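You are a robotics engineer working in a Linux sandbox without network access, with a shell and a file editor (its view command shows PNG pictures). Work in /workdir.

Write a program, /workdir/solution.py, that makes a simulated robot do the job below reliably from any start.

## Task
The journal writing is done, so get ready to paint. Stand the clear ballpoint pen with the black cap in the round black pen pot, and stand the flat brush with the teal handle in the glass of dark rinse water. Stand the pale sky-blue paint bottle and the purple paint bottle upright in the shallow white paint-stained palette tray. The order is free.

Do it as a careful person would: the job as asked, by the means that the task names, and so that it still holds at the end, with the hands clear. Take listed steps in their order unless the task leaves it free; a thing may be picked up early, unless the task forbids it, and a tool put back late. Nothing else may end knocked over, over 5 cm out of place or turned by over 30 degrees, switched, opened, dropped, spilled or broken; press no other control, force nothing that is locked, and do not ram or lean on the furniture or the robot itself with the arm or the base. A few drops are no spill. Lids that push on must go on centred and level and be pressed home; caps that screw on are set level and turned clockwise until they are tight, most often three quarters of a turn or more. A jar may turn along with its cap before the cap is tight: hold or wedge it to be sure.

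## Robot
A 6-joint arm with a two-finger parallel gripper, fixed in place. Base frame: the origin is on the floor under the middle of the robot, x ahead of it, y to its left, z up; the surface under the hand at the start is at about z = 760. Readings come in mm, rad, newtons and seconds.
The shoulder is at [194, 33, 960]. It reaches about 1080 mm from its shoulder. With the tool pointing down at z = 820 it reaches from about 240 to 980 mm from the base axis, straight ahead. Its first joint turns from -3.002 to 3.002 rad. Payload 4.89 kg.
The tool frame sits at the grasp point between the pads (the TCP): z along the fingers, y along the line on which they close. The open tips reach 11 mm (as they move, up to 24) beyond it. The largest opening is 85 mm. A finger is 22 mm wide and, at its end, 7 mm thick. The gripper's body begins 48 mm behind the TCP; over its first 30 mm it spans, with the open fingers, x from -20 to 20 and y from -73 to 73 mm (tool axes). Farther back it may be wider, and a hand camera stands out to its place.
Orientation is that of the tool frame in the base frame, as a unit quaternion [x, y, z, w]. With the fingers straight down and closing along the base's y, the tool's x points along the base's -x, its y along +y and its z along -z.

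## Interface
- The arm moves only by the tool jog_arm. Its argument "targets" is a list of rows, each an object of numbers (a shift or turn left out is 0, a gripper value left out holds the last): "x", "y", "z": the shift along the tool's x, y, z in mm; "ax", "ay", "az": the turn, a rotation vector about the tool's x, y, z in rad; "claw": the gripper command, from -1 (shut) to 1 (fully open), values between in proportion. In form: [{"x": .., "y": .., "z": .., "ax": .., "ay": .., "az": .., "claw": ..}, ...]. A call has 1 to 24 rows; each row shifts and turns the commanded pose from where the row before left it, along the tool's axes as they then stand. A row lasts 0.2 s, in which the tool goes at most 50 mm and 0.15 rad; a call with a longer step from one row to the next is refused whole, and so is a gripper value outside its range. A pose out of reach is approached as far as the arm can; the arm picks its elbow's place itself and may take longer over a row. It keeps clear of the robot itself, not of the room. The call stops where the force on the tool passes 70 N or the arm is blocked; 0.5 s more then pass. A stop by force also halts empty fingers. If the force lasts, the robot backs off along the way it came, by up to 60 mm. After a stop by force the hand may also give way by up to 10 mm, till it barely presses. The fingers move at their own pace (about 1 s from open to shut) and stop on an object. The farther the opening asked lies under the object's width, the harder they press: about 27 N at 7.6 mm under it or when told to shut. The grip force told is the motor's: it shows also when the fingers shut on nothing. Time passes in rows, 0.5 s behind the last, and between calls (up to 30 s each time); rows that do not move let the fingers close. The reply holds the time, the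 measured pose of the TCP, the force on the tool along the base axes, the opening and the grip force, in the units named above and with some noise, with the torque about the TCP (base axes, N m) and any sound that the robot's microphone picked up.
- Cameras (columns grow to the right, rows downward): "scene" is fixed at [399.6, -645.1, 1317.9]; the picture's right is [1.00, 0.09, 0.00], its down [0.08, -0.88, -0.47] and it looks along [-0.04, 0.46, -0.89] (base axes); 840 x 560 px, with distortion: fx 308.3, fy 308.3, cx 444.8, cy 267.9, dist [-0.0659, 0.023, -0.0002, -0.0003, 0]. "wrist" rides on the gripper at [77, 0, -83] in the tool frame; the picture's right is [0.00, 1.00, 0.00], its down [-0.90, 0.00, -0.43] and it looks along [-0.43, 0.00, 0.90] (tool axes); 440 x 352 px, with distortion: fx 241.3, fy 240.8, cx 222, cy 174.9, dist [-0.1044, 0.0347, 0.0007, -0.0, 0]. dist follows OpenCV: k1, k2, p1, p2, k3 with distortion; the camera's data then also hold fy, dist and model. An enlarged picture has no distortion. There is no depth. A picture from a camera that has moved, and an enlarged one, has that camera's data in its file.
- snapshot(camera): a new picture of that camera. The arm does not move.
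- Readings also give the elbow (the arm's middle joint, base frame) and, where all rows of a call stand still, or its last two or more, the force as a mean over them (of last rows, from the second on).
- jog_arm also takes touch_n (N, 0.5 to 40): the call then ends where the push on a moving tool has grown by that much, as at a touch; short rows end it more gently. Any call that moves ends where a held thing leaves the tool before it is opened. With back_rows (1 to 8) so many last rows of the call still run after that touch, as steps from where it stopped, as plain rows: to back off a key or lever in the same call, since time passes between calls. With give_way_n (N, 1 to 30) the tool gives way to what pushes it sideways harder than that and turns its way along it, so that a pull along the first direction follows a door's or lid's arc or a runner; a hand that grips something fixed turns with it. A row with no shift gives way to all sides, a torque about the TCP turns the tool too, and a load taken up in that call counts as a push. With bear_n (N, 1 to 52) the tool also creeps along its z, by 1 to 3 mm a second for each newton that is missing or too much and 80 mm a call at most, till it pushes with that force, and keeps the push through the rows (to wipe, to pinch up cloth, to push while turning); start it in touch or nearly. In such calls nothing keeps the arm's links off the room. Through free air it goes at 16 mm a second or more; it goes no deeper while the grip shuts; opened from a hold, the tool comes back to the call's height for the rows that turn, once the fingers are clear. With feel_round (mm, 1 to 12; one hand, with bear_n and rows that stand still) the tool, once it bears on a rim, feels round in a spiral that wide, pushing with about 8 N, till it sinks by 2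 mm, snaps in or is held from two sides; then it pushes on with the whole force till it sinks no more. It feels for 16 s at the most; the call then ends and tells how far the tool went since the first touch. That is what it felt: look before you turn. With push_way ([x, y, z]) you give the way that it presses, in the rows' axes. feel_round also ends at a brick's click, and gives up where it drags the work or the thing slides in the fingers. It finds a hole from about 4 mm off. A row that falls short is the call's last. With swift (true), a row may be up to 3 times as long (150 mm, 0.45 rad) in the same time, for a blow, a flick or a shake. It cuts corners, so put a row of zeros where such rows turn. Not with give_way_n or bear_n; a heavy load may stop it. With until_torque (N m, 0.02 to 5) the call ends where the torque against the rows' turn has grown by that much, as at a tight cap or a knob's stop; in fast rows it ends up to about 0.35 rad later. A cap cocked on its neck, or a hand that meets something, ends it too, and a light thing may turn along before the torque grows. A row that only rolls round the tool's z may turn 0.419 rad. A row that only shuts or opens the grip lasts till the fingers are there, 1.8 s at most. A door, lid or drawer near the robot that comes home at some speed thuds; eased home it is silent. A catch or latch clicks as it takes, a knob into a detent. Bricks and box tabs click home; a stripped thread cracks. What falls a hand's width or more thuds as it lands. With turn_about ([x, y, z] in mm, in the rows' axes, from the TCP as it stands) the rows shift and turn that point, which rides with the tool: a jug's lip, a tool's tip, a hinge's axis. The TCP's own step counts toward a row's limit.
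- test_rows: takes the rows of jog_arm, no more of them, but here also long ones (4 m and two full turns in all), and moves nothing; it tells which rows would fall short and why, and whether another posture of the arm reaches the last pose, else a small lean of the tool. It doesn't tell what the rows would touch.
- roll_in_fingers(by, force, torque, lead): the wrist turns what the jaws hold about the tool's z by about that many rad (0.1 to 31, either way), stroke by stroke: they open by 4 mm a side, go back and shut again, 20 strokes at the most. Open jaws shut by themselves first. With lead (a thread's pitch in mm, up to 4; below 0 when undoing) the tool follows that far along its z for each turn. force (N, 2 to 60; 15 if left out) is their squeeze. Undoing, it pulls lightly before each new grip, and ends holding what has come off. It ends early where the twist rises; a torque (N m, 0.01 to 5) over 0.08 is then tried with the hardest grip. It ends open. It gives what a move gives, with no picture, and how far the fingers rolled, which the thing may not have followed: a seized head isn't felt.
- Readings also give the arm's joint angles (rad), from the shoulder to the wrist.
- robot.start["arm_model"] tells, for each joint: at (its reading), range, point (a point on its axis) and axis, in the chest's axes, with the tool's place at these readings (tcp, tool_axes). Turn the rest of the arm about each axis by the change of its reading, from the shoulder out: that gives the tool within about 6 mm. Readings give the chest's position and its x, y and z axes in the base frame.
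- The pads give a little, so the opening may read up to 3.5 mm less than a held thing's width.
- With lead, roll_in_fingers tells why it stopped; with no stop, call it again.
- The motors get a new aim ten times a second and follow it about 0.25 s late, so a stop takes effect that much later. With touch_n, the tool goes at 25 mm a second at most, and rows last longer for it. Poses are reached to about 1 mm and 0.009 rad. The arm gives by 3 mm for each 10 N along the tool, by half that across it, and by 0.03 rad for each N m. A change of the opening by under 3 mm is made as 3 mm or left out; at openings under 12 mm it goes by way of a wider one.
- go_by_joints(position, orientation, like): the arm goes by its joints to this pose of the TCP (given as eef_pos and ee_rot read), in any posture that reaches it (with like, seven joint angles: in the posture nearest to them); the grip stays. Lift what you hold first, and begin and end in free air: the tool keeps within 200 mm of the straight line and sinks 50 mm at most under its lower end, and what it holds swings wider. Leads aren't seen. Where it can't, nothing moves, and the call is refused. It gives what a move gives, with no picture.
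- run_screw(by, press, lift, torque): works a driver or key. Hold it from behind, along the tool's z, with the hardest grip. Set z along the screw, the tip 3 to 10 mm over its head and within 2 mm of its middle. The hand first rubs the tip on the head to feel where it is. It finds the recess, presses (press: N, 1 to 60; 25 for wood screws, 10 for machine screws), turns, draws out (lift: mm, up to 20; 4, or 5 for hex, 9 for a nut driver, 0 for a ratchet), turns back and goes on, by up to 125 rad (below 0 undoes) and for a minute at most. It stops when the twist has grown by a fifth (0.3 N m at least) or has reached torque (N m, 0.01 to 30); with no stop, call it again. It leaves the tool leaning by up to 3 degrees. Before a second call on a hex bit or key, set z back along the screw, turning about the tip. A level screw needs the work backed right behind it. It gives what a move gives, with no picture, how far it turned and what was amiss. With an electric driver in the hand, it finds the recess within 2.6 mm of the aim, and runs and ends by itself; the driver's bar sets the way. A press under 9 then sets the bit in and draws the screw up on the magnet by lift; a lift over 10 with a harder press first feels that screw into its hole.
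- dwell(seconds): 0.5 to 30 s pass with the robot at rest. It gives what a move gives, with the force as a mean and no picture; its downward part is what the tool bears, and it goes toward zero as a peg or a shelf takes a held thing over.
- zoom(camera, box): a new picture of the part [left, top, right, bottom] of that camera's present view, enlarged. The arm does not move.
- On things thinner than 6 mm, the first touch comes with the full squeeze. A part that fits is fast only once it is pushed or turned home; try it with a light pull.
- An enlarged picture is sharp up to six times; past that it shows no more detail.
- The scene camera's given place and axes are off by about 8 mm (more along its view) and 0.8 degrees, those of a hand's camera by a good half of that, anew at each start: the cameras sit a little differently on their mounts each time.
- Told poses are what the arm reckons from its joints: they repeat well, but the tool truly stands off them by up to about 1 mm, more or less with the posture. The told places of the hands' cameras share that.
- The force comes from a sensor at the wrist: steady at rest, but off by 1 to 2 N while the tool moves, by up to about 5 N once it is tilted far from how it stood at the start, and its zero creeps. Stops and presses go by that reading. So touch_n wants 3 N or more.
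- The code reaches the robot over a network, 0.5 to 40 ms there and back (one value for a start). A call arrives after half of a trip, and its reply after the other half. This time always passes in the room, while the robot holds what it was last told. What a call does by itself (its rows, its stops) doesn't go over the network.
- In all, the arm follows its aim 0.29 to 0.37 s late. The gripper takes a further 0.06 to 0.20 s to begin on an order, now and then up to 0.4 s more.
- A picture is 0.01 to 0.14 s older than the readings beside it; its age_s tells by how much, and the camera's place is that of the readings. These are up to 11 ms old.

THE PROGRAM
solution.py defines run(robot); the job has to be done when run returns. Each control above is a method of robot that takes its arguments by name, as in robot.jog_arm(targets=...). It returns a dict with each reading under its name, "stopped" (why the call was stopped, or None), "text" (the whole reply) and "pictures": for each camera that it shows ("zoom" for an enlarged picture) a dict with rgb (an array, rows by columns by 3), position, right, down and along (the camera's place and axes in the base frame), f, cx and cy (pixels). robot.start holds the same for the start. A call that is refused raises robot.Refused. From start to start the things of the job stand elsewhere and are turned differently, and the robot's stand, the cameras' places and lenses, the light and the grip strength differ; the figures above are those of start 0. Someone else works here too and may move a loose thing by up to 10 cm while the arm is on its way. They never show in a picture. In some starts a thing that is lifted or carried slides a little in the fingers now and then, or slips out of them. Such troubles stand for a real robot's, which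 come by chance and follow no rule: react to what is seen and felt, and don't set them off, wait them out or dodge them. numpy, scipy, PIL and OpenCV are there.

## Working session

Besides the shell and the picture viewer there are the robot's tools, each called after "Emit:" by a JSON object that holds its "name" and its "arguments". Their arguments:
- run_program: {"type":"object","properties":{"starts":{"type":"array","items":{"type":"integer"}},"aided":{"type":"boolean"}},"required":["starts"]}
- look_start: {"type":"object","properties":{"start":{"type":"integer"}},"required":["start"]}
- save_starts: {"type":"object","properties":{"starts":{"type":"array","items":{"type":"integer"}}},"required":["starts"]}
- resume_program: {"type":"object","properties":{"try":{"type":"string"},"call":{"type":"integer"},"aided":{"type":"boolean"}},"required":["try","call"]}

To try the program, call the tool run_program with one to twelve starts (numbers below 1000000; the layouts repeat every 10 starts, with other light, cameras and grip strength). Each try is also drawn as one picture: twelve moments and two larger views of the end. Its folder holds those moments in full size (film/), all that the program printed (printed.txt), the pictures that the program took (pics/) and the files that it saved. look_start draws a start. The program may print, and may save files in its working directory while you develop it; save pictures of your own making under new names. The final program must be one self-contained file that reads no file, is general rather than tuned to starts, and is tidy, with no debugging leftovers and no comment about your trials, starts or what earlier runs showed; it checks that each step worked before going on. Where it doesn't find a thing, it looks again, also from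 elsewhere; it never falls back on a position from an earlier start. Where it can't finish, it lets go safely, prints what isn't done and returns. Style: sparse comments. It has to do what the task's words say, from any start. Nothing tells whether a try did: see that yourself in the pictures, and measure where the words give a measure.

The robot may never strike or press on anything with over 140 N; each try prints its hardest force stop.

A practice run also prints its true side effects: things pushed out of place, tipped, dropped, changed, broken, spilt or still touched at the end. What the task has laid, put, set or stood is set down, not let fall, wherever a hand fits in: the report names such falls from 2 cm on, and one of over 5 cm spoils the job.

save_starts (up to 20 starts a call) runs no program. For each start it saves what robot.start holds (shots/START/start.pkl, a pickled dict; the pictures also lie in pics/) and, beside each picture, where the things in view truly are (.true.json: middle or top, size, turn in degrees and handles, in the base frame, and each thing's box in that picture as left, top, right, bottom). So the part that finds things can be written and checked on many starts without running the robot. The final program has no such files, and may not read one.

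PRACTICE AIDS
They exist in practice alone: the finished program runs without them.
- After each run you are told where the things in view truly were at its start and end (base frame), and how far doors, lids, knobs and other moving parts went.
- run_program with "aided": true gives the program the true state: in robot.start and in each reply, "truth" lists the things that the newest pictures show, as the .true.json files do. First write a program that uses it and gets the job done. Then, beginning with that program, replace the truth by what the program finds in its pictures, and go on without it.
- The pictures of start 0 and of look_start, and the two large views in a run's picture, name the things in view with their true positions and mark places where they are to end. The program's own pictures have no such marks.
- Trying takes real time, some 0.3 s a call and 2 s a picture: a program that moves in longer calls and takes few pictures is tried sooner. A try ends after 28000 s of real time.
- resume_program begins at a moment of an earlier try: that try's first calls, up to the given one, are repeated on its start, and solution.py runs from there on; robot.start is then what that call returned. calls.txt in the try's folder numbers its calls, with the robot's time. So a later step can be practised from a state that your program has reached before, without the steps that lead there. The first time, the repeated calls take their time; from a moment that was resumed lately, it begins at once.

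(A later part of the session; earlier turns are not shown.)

```bash
cd /workdir/dev; cat find.py calib.py; cat harness.py p_drop.py p_drop2.py build.py
```

```text
from view import *

TURN = 2 * np.pi


def ramp(x, zero, one):
    return np.clip((x - zero) / (one - zero), 0, 1)


def band(x, low, high, soft):
    return ramp(x, low - soft, low) * ramp(x, high + soft, high)


def share(values, least=0.5):
    """Per candidate, the mean over the points in sight; it fades where too few of them are."""
    values = values.reshape(len(values), -1)
    seen = np.isfinite(values)
    return np.where(seen, values, 0).sum(1) / np.maximum(seen.sum(1), least * values.shape[1])


def gold(c):
    return ramp(c[2], 0.16, 0.36) * band(c[1], 0.15, 0.38, 0.1)


def sky_blue(c):
    return band(c[1], -0.24, -0.06, 0.08) * band(c[2], -0.25, -0.06, 0.06) * ramp(c[0], 3.7, 4.2)


def purple(c):
    return ramp(-c[2], 0.14, 0.3) * band(c[1] / np.maximum(-c[2], 0.1), 0.45, 1.15, 0.3)


def pink(c):
    return ramp(c[1], 0.3, 0.55) * ramp(c[1] / np.maximum(-c[2], 0.1), 1.1, 1.5) * ramp(-c[2], 0.1, 0.2)


def teal(c):
    return ramp(c[1], 0.04, -0.12) * band(c[2], -0.04, 0.2, 0.07)


def orange(c):
    return ramp(c[1], 0.26, 0.38) * ramp(c[2], 0.15, 0.35)


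def grey(c):
    return band(c[1], 0.0, 0.14, 0.1) * band(c[2], -0.16, 0.02, 0.12)


def overlap(a, b):
    """The product of two colour differences, hue weighing more than brightness."""
    return a[0] * b[0] + 9 * (a[1] * b[1] + a[2] * b[2])


def unlike(a, b):
    return np.sqrt(overlap(a - b, a - b))


def ridge(middle, left, right):
    """How far a colour stands out the same way from both its neighbours."""
    return np.sqrt(np.maximum(overlap(middle - left, middle - right), 0))


def axis_of(poses):
    yaw, pitch = poses[..., 3], poses[..., 4]
    return np.stack([np.cos(yaw) * np.cos(pitch), np.sin(yaw) * np.cos(pitch), np.sin(pitch)], -1)


class Probe:
    """Samples a view around candidate poses (x, y, z, yaw, pitch): along the axis, across it and toward the camera."""

    def __init__(self, view, poses, flat=False):
        self.view, self.origin = view, poses[:, None, :3]
        axis = axis_of(poses)
        self.sight = unit(view.position - poses[:, :3])
        across = unit(np.cross(UP if flat else self.sight + 1e-4, axis))
        self.frame = np.stack([axis, across, np.cross(axis, across)], 1)

    def __call__(self, along, across=0.0, out=0.0):
        local = np.stack(np.broadcast_arrays(along, across, out), -1)
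        points = self.origin + local.reshape(-1, 3) @ self.frame
        return self.view.sample(points).reshape(3, -1, *local.shape[:-1])

    def around(self, along, radius, angles):
        return self(along, radius * np.sin(angles), radius * np.cos(angles))


def circle(n):
    return (np.arange(n) + 0.5) * TURN / n


def column(*values):
    return np.array(values, float)[:, None]


FRONT = np.radians([-50, -25, 0, 25, 50])


def rate_standing(view, poses, paint):
    """A bottle upright, placed by the middle of its cap: sticker in a gold ring, gold side, coloured shoulder."""
    at = Probe(view, poses)
    top, side = ramp(at.sight[:, 2], 0.25, 0.7), ramp(at.sight[:, 2], 1.0, 0.85)
    sticker = at.around(10.5, column(3, 7.5), circle(8))
    ring = at.around(10.5, 11.8, circle(16))
    rim = share(ramp(ring[2] - share(sticker[2], 0.1)[:, None], 0.08, 0.35) * ramp(ring[2], 0.0, 0.15))
    cap = share(gold(at.around(column(-7, 0, 7), 13.5, FRONT)))
    shoulder = share(paint(at.around(column(-13.5, -17, -21), column(14.5, 16.5, 17.5), FRONT)))
    colour = (top * share(paint(sticker)) + side * shoulder) / (top + side)
    return np.sqrt(colour * (top * rim ** 2 + side * cap) / (top + side))


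def rate_lying(view, poses, paint):
    at = Probe(view, poses)
    cap = share(gold(at.around(column(38, 45, 52), 13.5, FRONT)))
    shoulder = share(paint(at.around(column(31, 27, 23), column(14.5, 16.5, 17.5), FRONT)))
    foot = share(paint(at.around(column(-38.5, -42), 17.5, FRONT)))
    along, sides = column(-35, -20, -5, 10, 22), np.array([-1, 1])
    outside = at(along, 22 * sides)
    outline = share(ramp(unlike(at(along, 14 * sides), outside), 0.1, 0.5) * (1 - paint(outside)))
    return (cap * shoulder * (0.2 + 0.8 * foot) * outline) ** 0.4


def rate_brush(view, poses):
    at = Probe(view, poses)
    along = np.linspace(-94, 35, 12)
    middle = at(along[:, None], np.array([-1.2, 1.2]))
    redder = np.fmin(at(along, -9)[1], at(along, 9)[1])[..., None] - middle[1]
    handle = share(teal(middle) * ramp(redder, 0.0, 0.3))
    collar = share(teal(at(np.array([28, 32, 36]))))
    metal = at(np.array([43, 48, 56, 66]))
    ferrule = share((1 - teal(metal)) * ramp(metal[2], 0.25, 0.12))
    bristles = share(orange(at(column(84, 90, 96), np.array([-2, 2]))))
    end = 1 - share(teal(at(np.array([-104, -110, -118]))))
    return np.sqrt(handle * ferrule * end) * (0.65 + 0.15 * collar + 0.2 * bristles)


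def veil(ground, opacity, brightness):
    """The change of colour that a grey, partly opaque thing brings to its ground."""
    return opacity * np.stack([brightness - ground[0], 0.75 * (0.05 - ground[1]), 0.85 * (-0.07 - ground[2])])


def rate_barrel(at):
    """A clear tube round a darker ink core, against whatever lies beside it and in somewhat more or less light."""
    across = np.arange(-6, 7, 2)
    opacity, brightness = np.array([[0.85, 0.65, 0.4, 0.1], [4.24, 4.38, 4.52, 4.45]])[:, np.abs(across) // 2]
    c = at(column(*range(-40, 54, 10)), np.r_[-9.5, across, 9.5])
    left, right = c[..., :1], c[..., -1:]
    ground = left + (right - left) * ramp(across, -4, 4)
    seen, wanted = c[..., 1:-1] - ground, veil(ground, opacity, brightness)
    for shape, limits in ((opacity, (-0.12, 0.12)), (np.exp(-across ** 2 / 4), (-0.3, -0.05))):
        wanted[0] += shape * np.clip(share((seen[0] - wanted[0]) * shape, 0.1) / np.mean(shape ** 2), *limits)[:, None, None]
    size = overlap(seen, seen) + overlap(wanted, wanted) + 0.1 * unlike(left, right) ** 2
    match = (2 * overlap(seen, wanted).mean(-1) + 0.004) / (size.mean(-1) + 0.006)
    return share(ramp(match, 0.3, 0.92), 0.7)


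def rate_cap(at):
    """Black across most of its width, even where it gleams."""
    along = np.array([-86, -78, -70, -64, -59])
    cap = at(along[:, None], np.array([-3.5, -1.2, 1.2, 3.5]))
    darkest, _, third, _ = np.moveaxis(np.sort(cap[0], -1), -1, 0)
    beside = np.fmin(at(along, -10)[0], at(along, 10)[0])
    black = ramp(darkest, 4.05, 3.6) * ramp(beside - darkest, -0.2, 0.15) * ramp(np.hypot(*cap[1:].mean(-1)), 0.4, 0.27)
    return share(black * (0.3 + 0.7 * ramp(third, 4.25, 3.85)))


def rate_pen(view, poses):
    at = Probe(view, poses)
    joints = share(ramp(at(np.array([-53, 54]))[0] - at(np.array([-59, 61]))[0], 0.0, 0.45))
    along = np.array([-112, -103, 80, 90])
    ends = 1 - share(ramp(ridge(at(along), at(along, -7.5), at(along, 7.5)), 0.15, 0.4), 1)
    return (rate_barrel(at) * rate_cap(at) * ends) ** 0.7 * (0.7 + 0.3 * joints)


def rate_leaning_pen(view, poses):
    at = Probe(view, poses)
    return rate_barrel(at) * np.sqrt(rate_cap(at))


def rate_leaning_brush(view, poses):
    at = Probe(view, poses)
    along = np.linspace(-92, 25, 12)
    middle = at(along)
    handle = share(teal(middle) * ramp(np.fmax(at(along, -9)[1], at(along, 9)[1]) - middle[1], 0.0, 0.2))
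    return handle * (1 - 0.7 * share(teal(at(np.array([-112, -120, -128])))))


def rim_line(view, poses, radius, gap):
    """Colours on a level circle and just beside it, as the camera sees it: inner, on, outer."""
    out = heading(circle(24))
    points = poses[:, None, :3] + radius * out
    aside = unit(np.cross(np.cross(UP, out), view.position - points))
    return [view.sample(points + k * gap * aside) for k in (-1, 0, 1)]


def dull(c):
    return ramp(c[2], 0.16, 0.06) * band(c[0], 3.1, 4.15, 0.35) * band(c[1], 0, 0.2, 0.08)


def stained(c):
    return ramp(np.abs(c[1] - 0.07), 0.06, 0.18) * ramp(c[2], 0.08, 0.0)


def rate_pot(view, poses):
    at = Probe(view, poses)
    inner, rim, outer = rim_line(view, poses, 39, 4.5)
    line = ramp(unlike(rim, outer), 0.08, 0.5) * (0.4 + 0.6 * ramp(ridge(rim, inner, outer), 0.05, 0.3))
    line = share(line * ramp(rim[0], 4.6, 4.2) * band(rim[1], 0, 0.25, 0.1), 0.7)
    floor = at.around(-90, column(10, 22, 31), circle(8))
    even = ramp(np.abs(floor[0] - share(floor[0], 0.1)[:, None, None]), 0.6, 0.25)
    return line * np.sqrt(share(dull(floor) * even))


def rate_glass(view, poses):
    at = Probe(view, poses)
    water = at.around(-30, column(10, 22, 30), circle(12))[0]
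    shore = at.around(-30, 36, circle(12))[0]
    black = share(np.maximum(ramp(water, 3.3, 2.8), 0.6 * ramp(water, 4.7, 5.0)), 0.7)
    edge = share(ramp(shore - water[:, -1], 0.15, 0.8), 0.7)
    inner, rim, outer = rim_line(view, poses, 37.5, 3.5)
    line = share(ramp(unlike(rim, outer), 0.05, 0.5), 0.7)
    return black * np.sqrt(edge * line)


def rate_flanks(view, poses, radius, depths):
    """A dark upright vessel seen from close beside it: both its edges stand out."""
    at = Probe(view, poses)
    edge = radius / np.sqrt(max(1 - (radius / np.linalg.norm((view.position - poses[:, :3].mean(0))[:2])) ** 2, 0.3))
    sides = []
    for s in (-1, 1):
        inner, outer = (at(-column(*depths), s * (edge + np.array(by))).mean(-1) for by in ((-3, -5, -7, -9), (4, 6, 8)))
        sides.append(share(ramp(unlike(inner, outer), 0.1, 0.4) * ramp(inner[0], 4.4, 4.1)))
    return np.sqrt(sides[0] * sides[1])


def rate_tray(view, poses):
    at = Probe(view, poses, flat=True)
    ends, sides = np.linspace(-50, 50, 6), np.linspace(-100, 100, 9)
    edges = []
    for s in (-1, 1):
        for inner, outer in ((at(s * 113, ends), at(s * 121, ends)), (at(sides, s * 63), at(sides, s * 71))):
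            edges.append(share(ramp(unlike(inner, outer), 0.12, 0.6) * grey(inner), 0.3))
    edges = np.sort(edges, 0)
    floor = at(np.linspace(-95, 95, 9)[:, None], np.array([-48, 48]), -13)
    pale = share(grey(floor) * ramp(floor[0], 3.6, 4.1) * ramp(floor[2], 0.02, -0.03), 0.3)
    stains = share(stained(at(np.linspace(-70, 70, 12)[:, None], np.linspace(-28, 28, 5), -13)), 0.3)
    return (0.1 * edges[0] + 0.3 * edges[1:].sum(0)) * np.sqrt(pale * ramp(stains, -0.04, 0.15))


def blur(x, along, across=None):
    return cv2.blur(np.nan_to_num(x), (across or along, along))


def flanks(c, cells):
    return np.roll(c, cells, -1), np.roll(c, -cells, -1)


def tray_hint(c):
    return blur(grey(c) * ramp(c[0], 3.6, 4.1) + stained(c), 33, 19) * ramp(blur(stained(c), 21, 9), 0, 0.15)


def brush_hint(c):
    return blur(teal(c) * ramp(np.fmin(*flanks(c[1], 3)) - c[1], 0, 0.3), 41, 1)


def pen_hint(c):
    ground = sum(flanks(c, 3)) / 2
    seen, wanted = c - ground, veil(ground, 0.8, 4.2)
    return blur(2 * overlap(seen, wanted) / (overlap(seen, seen) + overlap(wanted, wanted) + 0.01), 33, 1)


class Model:
    """How to find one kind of thing: a quick hint over a plane through one of its parts, then a rating of poses."""

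    def __init__(self, rate, height, hint, step, seeds, turns=0, part=0.0):
        self.rate, self.height, self.hint, self.step = rate, DESK + height, hint, step
        self.seeds, self.turns, self.part = seeds, turns, part

    def guesses(self, view, middle, reach, lift):
        span = np.arange(-reach, reach + 1, self.step, dtype=np.float32)
        poses, hints = [], []
        for yaw in circle(self.turns or 1) / 2:
            plane = span[:, None, None] * heading(yaw) + span[:, None] * heading(yaw + TURN / 4)
            plane += np.r_[middle[:2], self.height + lift]
            hint = np.nan_to_num(self.hint(view.sample(plane if self.turns else plane + self.part * UP))).ravel()
            hint[(span[:, None] ** 2 + span ** 2).ravel() > reach ** 2] = 0
            keep = np.flatnonzero(hint > 0.15)
            for angles in [(yaw, 0), (yaw + np.pi, 0)] if self.turns else [(0, TURN / 4)]:
                poses.append(np.c_[plane.reshape(-1, 3)[keep], np.tile(angles, (len(keep), 1))])
                hints.append(hint[keep])
        poses = np.concatenate(poses)[np.argsort(-np.concatenate(hints))[:self.seeds]]
        poses[:, :2] -= self.part * axis_of(poses)[:, :2]
        return poses

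    def search(self, view, middle, reach, most=1, lift=0.0):
        """The best distinct (score, pose) within reach of a place, on the desk or lifted above it."""
        poses = self.guesses(view, middle, reach, lift)
        scores = self.rate(view, poses) if len(poses) else []
        found = []
        while len(found) < most + 2 and len(poses) and scores.max() > 0.1:
            start = poses[scores.argmax()]
            found.append(self.refine(view, start))
            other = (np.linalg.norm(poses[:, :2] - start[:2], axis=1) > 25) | (np.cos(poses[:, 3] - start[3]) < -0.9)
            poses, scores = poses[other], scores[other]
        return sorted(found, key=lambda f: -f[0])[:most]

    def refine(self, view, pose):
        spread = np.array([2.5 * self.step, self.step, 3 / self.turns] if self.turns else [self.step, self.step, 0])
        for draw in np.random.default_rng(0).normal(size=(7, 150, 3)):
            u = heading(pose[3])
            steps = np.r_[draw, -draw] * spread
            poses = pose + steps @ [[u[0], u[1], 0, 0, 0], [-u[1], u[0], 0, 0, 0], [0, 0, 0, 1, 0]]
            scores = self.rate(view, poses)
            elite = np.argsort(-scores)[:30]
            pose = poses[elite].mean(0)
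            spread = 0.3 * spread + 0.8 * steps[elite].std(0)
        return float(scores[elite].mean()), pose


def standing_bottle(paint):
    return Model(lambda view, poses: rate_standing(view, poses, paint), 91.5,
                 lambda c: np.sqrt((blur(gold(c), 9) + 0.1) * ramp(blur(paint(c), 13), 0, 0.15)), 3, 3000)


def lying_bottle(paint):
    return Model(lambda view, poses: rate_lying(view, poses, paint), 20,
                 lambda c: np.sqrt(blur(paint(c), 3, 5) * blur(ramp(c[2], 0.25, 0.4), 11, 5)), 4, 6000, 18, 27)


PAINTS = {'blue': sky_blue, 'purple': purple, 'pink': pink}
MODELS = {
    'tray': Model(rate_tray, 17, tray_hint, 7, 8000, 30),
    'glass': Model(rate_glass, 80, lambda c: blur(ramp(c[0], 3.3, 2.8), 13), 4, 5000, part=-30),
    'pot': Model(rate_pot, 97, lambda c: blur(dull(c), 15) - 0.3, 3, 15000, part=-90),
    'brush': Model(rate_brush, 6, brush_hint, 3, 2000, 45, -30),
    'pen': Model(rate_pen, 8, pen_hint, 3, 12000, 60),
    **{name: standing_bottle(paint) for name, paint in PAINTS.items()},
    **{'lying ' + name: lying_bottle(paint) for name, paint in PAINTS.items()},
}
from view import *
from scipy.optimize import least_squares


def ray_pass(origin_a, a, origin_b, b):
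    """For pairs of rays: the angle by which they miss each other, and the point where they come nearest."""
    gap, normal = origin_b - origin_a, np.cross(a, b)
    size = np.maximum(np.sum(normal ** 2, -1), 1e-6)
    s, t = (np.sum(np.cross(gap, v) * normal, -1) / size for v in (b, a))
    return np.sum(gap * unit(normal), -1) / np.maximum(np.hypot(s, t), 1), origin_a + s[:, None] * a


class Mount:
    """Works out how the hand camera truly sits from features that two pictures share."""
    SPREAD = np.array([4, 4, 4, 0.006, 0.006, 0.006])

    def __init__(self):
        self.correction = np.zeros(6)
        self.marks, self.pairs, self.points = [], [], []

    def add(self, view):
        image = cv2.normalize(view.whole[..., 0], None, 0, 255, cv2.NORM_MINMAX, cv2.CV_8U)
        mask = cv2.erode(view.free.astype(np.uint8), np.ones((13, 13)))
        keys, looks = cv2.SIFT_create(700, contrastThreshold=0.02).detectAndCompute(image, mask)
        if len(keys) < 10:
            return
        rays = view.rays(np.array([key.pt for key in keys]) - 0.25)
        axes, at = view.told
        for (old_axes, old_at), old_rays, old_looks in self.marks:
            matches = cv2.BFMatcher().knnMatch(looks, old_looks, k=2)
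            found = [(m.queryIdx, m.trainIdx) for m, n in matches if m.distance < 0.8 * n.distance]
            i, j = np.array(found, int).reshape(-1, 2).T
            a, b = rays[i] @ axes, old_rays[j] @ old_axes
            miss, point = ray_pass(at, a, old_at, b)
            good = (np.abs(miss) < 0.06) & (np.abs(point[:, 2] - DESK - 30) < 90) & (np.sum(a * b, 1) < 0.99)
            if good.sum() >= 5:
                picks = np.flatnonzero(good)[::1 + good.sum() // 40]
                self.pairs += [[(*axes, at, rays[i[k]]), (*old_axes, old_at, old_rays[j[k]])] for k in picks]
                self.points += list(point[picks])
        self.marks.append((view.told, rays, looks))

    def solve(self):
        if len(self.pairs) < 30:
            return
        sides = np.array(self.pairs).transpose(1, 0, 2, 3)

        def errors(scaled):
            shift, turn = np.split(scaled * self.SPREAD, 2)
            lines = [v for s in sides for v in (
                s[:, 3] + shift @ s[:, :3], np.einsum('ni,nij->nj', Rot.from_rotvec(-turn).apply(s[:, 4]), s[:, :3]))]
            return np.r_[0.5 * scaled, ray_pass(*lines)[0] / 0.003]

        self.correction = least_squares(errors, self.correction / self.SPREAD, loss='soft_l1').x * self.SPREAD
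"""Development harness: logs what the program does, and keeps its pictures."""
import numpy as np, pickle, cv2, time, traceback
def install(ns):
    f=open('log.txt','w'); t0=time.time(); S={'n':0,'data':[]}
    def say(*a): print(*a,file=f,flush=True)
    def fmt(v):
        if isinstance(v,np.ndarray): return str((np.r_[v[:3].round(1),np.degrees(v[3:]).round(1)] if v.shape==(5,) else v.round(1)).tolist()) if v.size<7 else '..'
        if isinstance(v,(tuple,list)): return '('+' '.join(fmt(x) for x in v[:4])+')'
        if isinstance(v,(float,np.floating)): return f'{v:.2f}'
        if isinstance(v,(str,int,bool,np.bool_,type(None))): return str(v)
        return '_'
    def trace(cls,name,pre=False):
        g=getattr(cls,name)
        def h(self,*a,**k):
            if pre: say('>>',name,fmt(a))
            try: r=g(self,*a,**k)
            except Exception as e: say('  !!',name,fmt(a),repr(e)); raise
            say('  ',name,fmt(a),'->',fmt(r)); return r
        setattr(cls,name,h)
    A,E,J=ns['Arm'],ns['Eyes'],ns['Job']
    for n in ('examine','locate'): trace(E,n)
    for n in ('pick','stand_bottle','stand_stick','is_home','set_aside','set_anew'): trace(J,n,True)
    g=A.follow
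    def follow(self,poses,width=None,**o):
        try: return g(self,poses,width,**o)
        finally:
            r=self.reply
            if len(poses)>1 or width is not None or r['stopped']:
                say(f"      t={r['t']:.1f} p={np.round(r['eef_pos'],1).tolist()} a={np.degrees(ns['angles_of'](self.R)).round().tolist()} w={r['width']} g={r['gripper_force']} F={r['contact_force']} {(r['stopped'] or '').replace('the force on the tool changed by as much as was asked','TOUCH').split('; the commanded')[0]} {r.get('sound','')}")
            if 'truth' in r: S['truth']=r['truth']
    A.follow=follow
    gs=E.shoot
    def shoot(self):
        v=gs(self); S['n']+=1; say(f"      #{S['n']-1} real {time.time()-t0:.0f}s",self.mount.correction[:3].round(1) if len(self.mount.marks)<23 and S['n']<24 else '')
        S['data'].append(dict(rgb=cv2.imencode('.png',v.rgb)[1],lens=v.lens,axes=v.axes,position=v.position,free=np.packbits(v.free),pose=v.pose,told=v.told,width=self.arm.width,load=self.arm.load and (self.arm.load.name,self.arm.load.end,self.arm.load.along),note=S.get('note'),truth=S.get('truth'))); return v
    E.shoot=shoot
    gr=ns['Model'].refine
    gf=E.follow_up
    def fu(self,name,least,*a):
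        out=[]
        def refine(m,v,p): r=gr(m,v,p); out.append(r); return r
        ns['Model'].refine=refine
        try: r=gf(self,name,least,*a)
        finally: ns['Model'].refine=gr
        say('   follow_up',name,fmt(out[-1]) if out else '','ok' if r is not None else 'LOST'); return r
    E.follow_up=fu
    trace(E,'rate_again')
    gfh=ns['find_hold']
    def fh(v,n,g): r=gfh(v,n,g); say('   hold',n,round(g),r[0].round(),round(np.degrees(np.arctan2(-r[1][2],-r[1][0])))); return r
    ns['find_hold']=fh
    for n,st in list(ns['STICKS'].items()):
        def rl(v,p,g=st.rate_leaning):
            r=g(v,p); S['lean']=S.get('lean',[])[-2:]+[r]
            say('   leaning',round(float(r.max()),2),'with last',round(float(np.minimum(r,S['lean'][-2]).max()),2) if len(S['lean'])>1 and len(r)==len(S['lean'][-2]) else ''); return r
        ns['STICKS'][n]=st._replace(rate_leaning=rl)
    gc=J.close_in
    def ci(self,name):
        g=gc(self,name); say('   grasp',name,'final',g.final,'open',round(float(g.opening)),'cost',round(float(g.cost),1),'there',g.stops[2].round(1),'end',g.end.round()); return g
    J.close_in=ci
    ns['print']=lambda *a:(print(*a),say('PRINT',*a))
    S['say']=say
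    return S
def go(ns,run,robot,opts):
    S=install(ns)
    if 'arm_model' not in robot.start:
        robot.start['arm_model']=pickle.load(open('/workdir/shots/0/start.pkl','rb'))['arm_model']; S['say']('model from file')
    if opts:
        import importlib; importlib.import_module(opts[0]).patch(ns,S,robot,*opts[1:])
    try: run(robot)
    finally: pickle.dump(S['data'],open('views.pkl','wb'))
"""Practice only: lets the load fall at a random point of its way, to exercise the recovery."""
import numpy as np
def patch(ns,S,robot,chance='0.7',salt='0'):
    rng=np.random.default_rng(int(abs(np.sum(robot.start['pictures']['scene']['position']))*10)+int(robot.start['pictures']['scene']['rgb'].sum())+int(salt))
    plan={n:int(rng.integers(4,44)) for n in ('blue','purple','brush','pen') if rng.random()<float(chance)}
    S['say']('PLAN',plan)
    A=ns['Arm']; g=A.follow
    def follow(self,poses,width=None,**o):
        n=self.load and self.load.name
        if n in plan and not o and width is None and len(poses)>1:
            if plan[n]<len(poses):
                k=plan.pop(n); load,self.load=self.load,None; w=self.width
                if k>3: g(self,poses[:k-3])
                g(self,poses[max(k-3,0):k+1],w+30)
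                S['say']('FORCED DROP',n,self.p.round())
                self.load=load
                return g(self,[(self.p,self.R)],0)
            plan[n]-=len(poses)
        return g(self,poses,width,**o)
    A.follow=follow
"""Practice only: lets each load fall right over its home."""
import numpy as np
def patch(ns,S,robot,*a):
    rng=np.random.default_rng(int(abs(robot.start['pictures']['wrist']['f'])*1000))
    plan={'blue':float(rng.uniform(30,110)),'purple':float(rng.uniform(30,110)),'brush':float(rng.uniform(-5,45)),'pen':float(rng.uniform(-5,45))}
    S['say']('PLAN',plan)
    A=ns['Arm']; g=A.shift
    def shift(self,to,step=25.0,**o):
        n=self.load and self.load.name
        if n in plan and o.get('touch_n') and step==5:
            h=plan.pop(n); load,self.load=self.load,None
            if n in ('blue','purple'): g(self,to+(h-28)*ns['UP'])
            else: g(self,to+(h-15)*ns['UP'],5)
            self.stay(self.width+30); S['say']('FORCED DROP',n,round(h))
            g(self,self.p-50*self.R[:,2])
            raise ns['Dropped'](f'the {n} was let go')
        return g(self,to,step,**o)
    A.shift=shift
"""build.py [dev] : writes /workdir/solution.py from the modules."""
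import re,sys
head='''"""Stands the pen in the pen pot, the brush in the rinse glass, and the sky-blue and purple bottles in the tray.

Lengths are in mm and angles in rad. A thing's pose is (x, y, z, yaw, pitch) in the base frame.
"""
import itertools
from collections import namedtuple

import cv2
import numpy as np
from scipy.optimize import least_squares
from scipy.spatial.transform import Rotation as Rot
'''
parts=[]
for m in ('kin','arm','view','calib','find','hold','eyes','grip','job'):
    s=open(f'/workdir/dev/{m}.py').read()
    s='\n'.join(l for l in s.split('\n') if not re.match(r'(import|from) ',l))
    if len(sys.argv)<2: s=s.replace("        self.rgb = rgb\n","")
    parts.append(s.strip('\n'))
text=head+'\n'+'\n\n\n'.join(parts)+'\n'
if len(sys.argv)>1:
    text+='''

_run=run
def run(robot):
    import sys; sys.path.insert(0,'/workdir/dev')
    import harness
    harness.go(globals(),_run,robot,%r)
'''%(sys.argv[2:],)
open('/workdir/solution.py','w').write(text)
print(len(text.split('\n')),'lines')
```

```bash
cd /workdir/dev; sed -i "s/ns\['Dropped'\](f'the {n} was let go')/ns['Dropped'](n)/" p_drop2.py; python build.py dev; ls /workdir/runs | tail -5
```

```text
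1321 lines
034_start314
034_start315
034_start319
035_start310
036_start314
```

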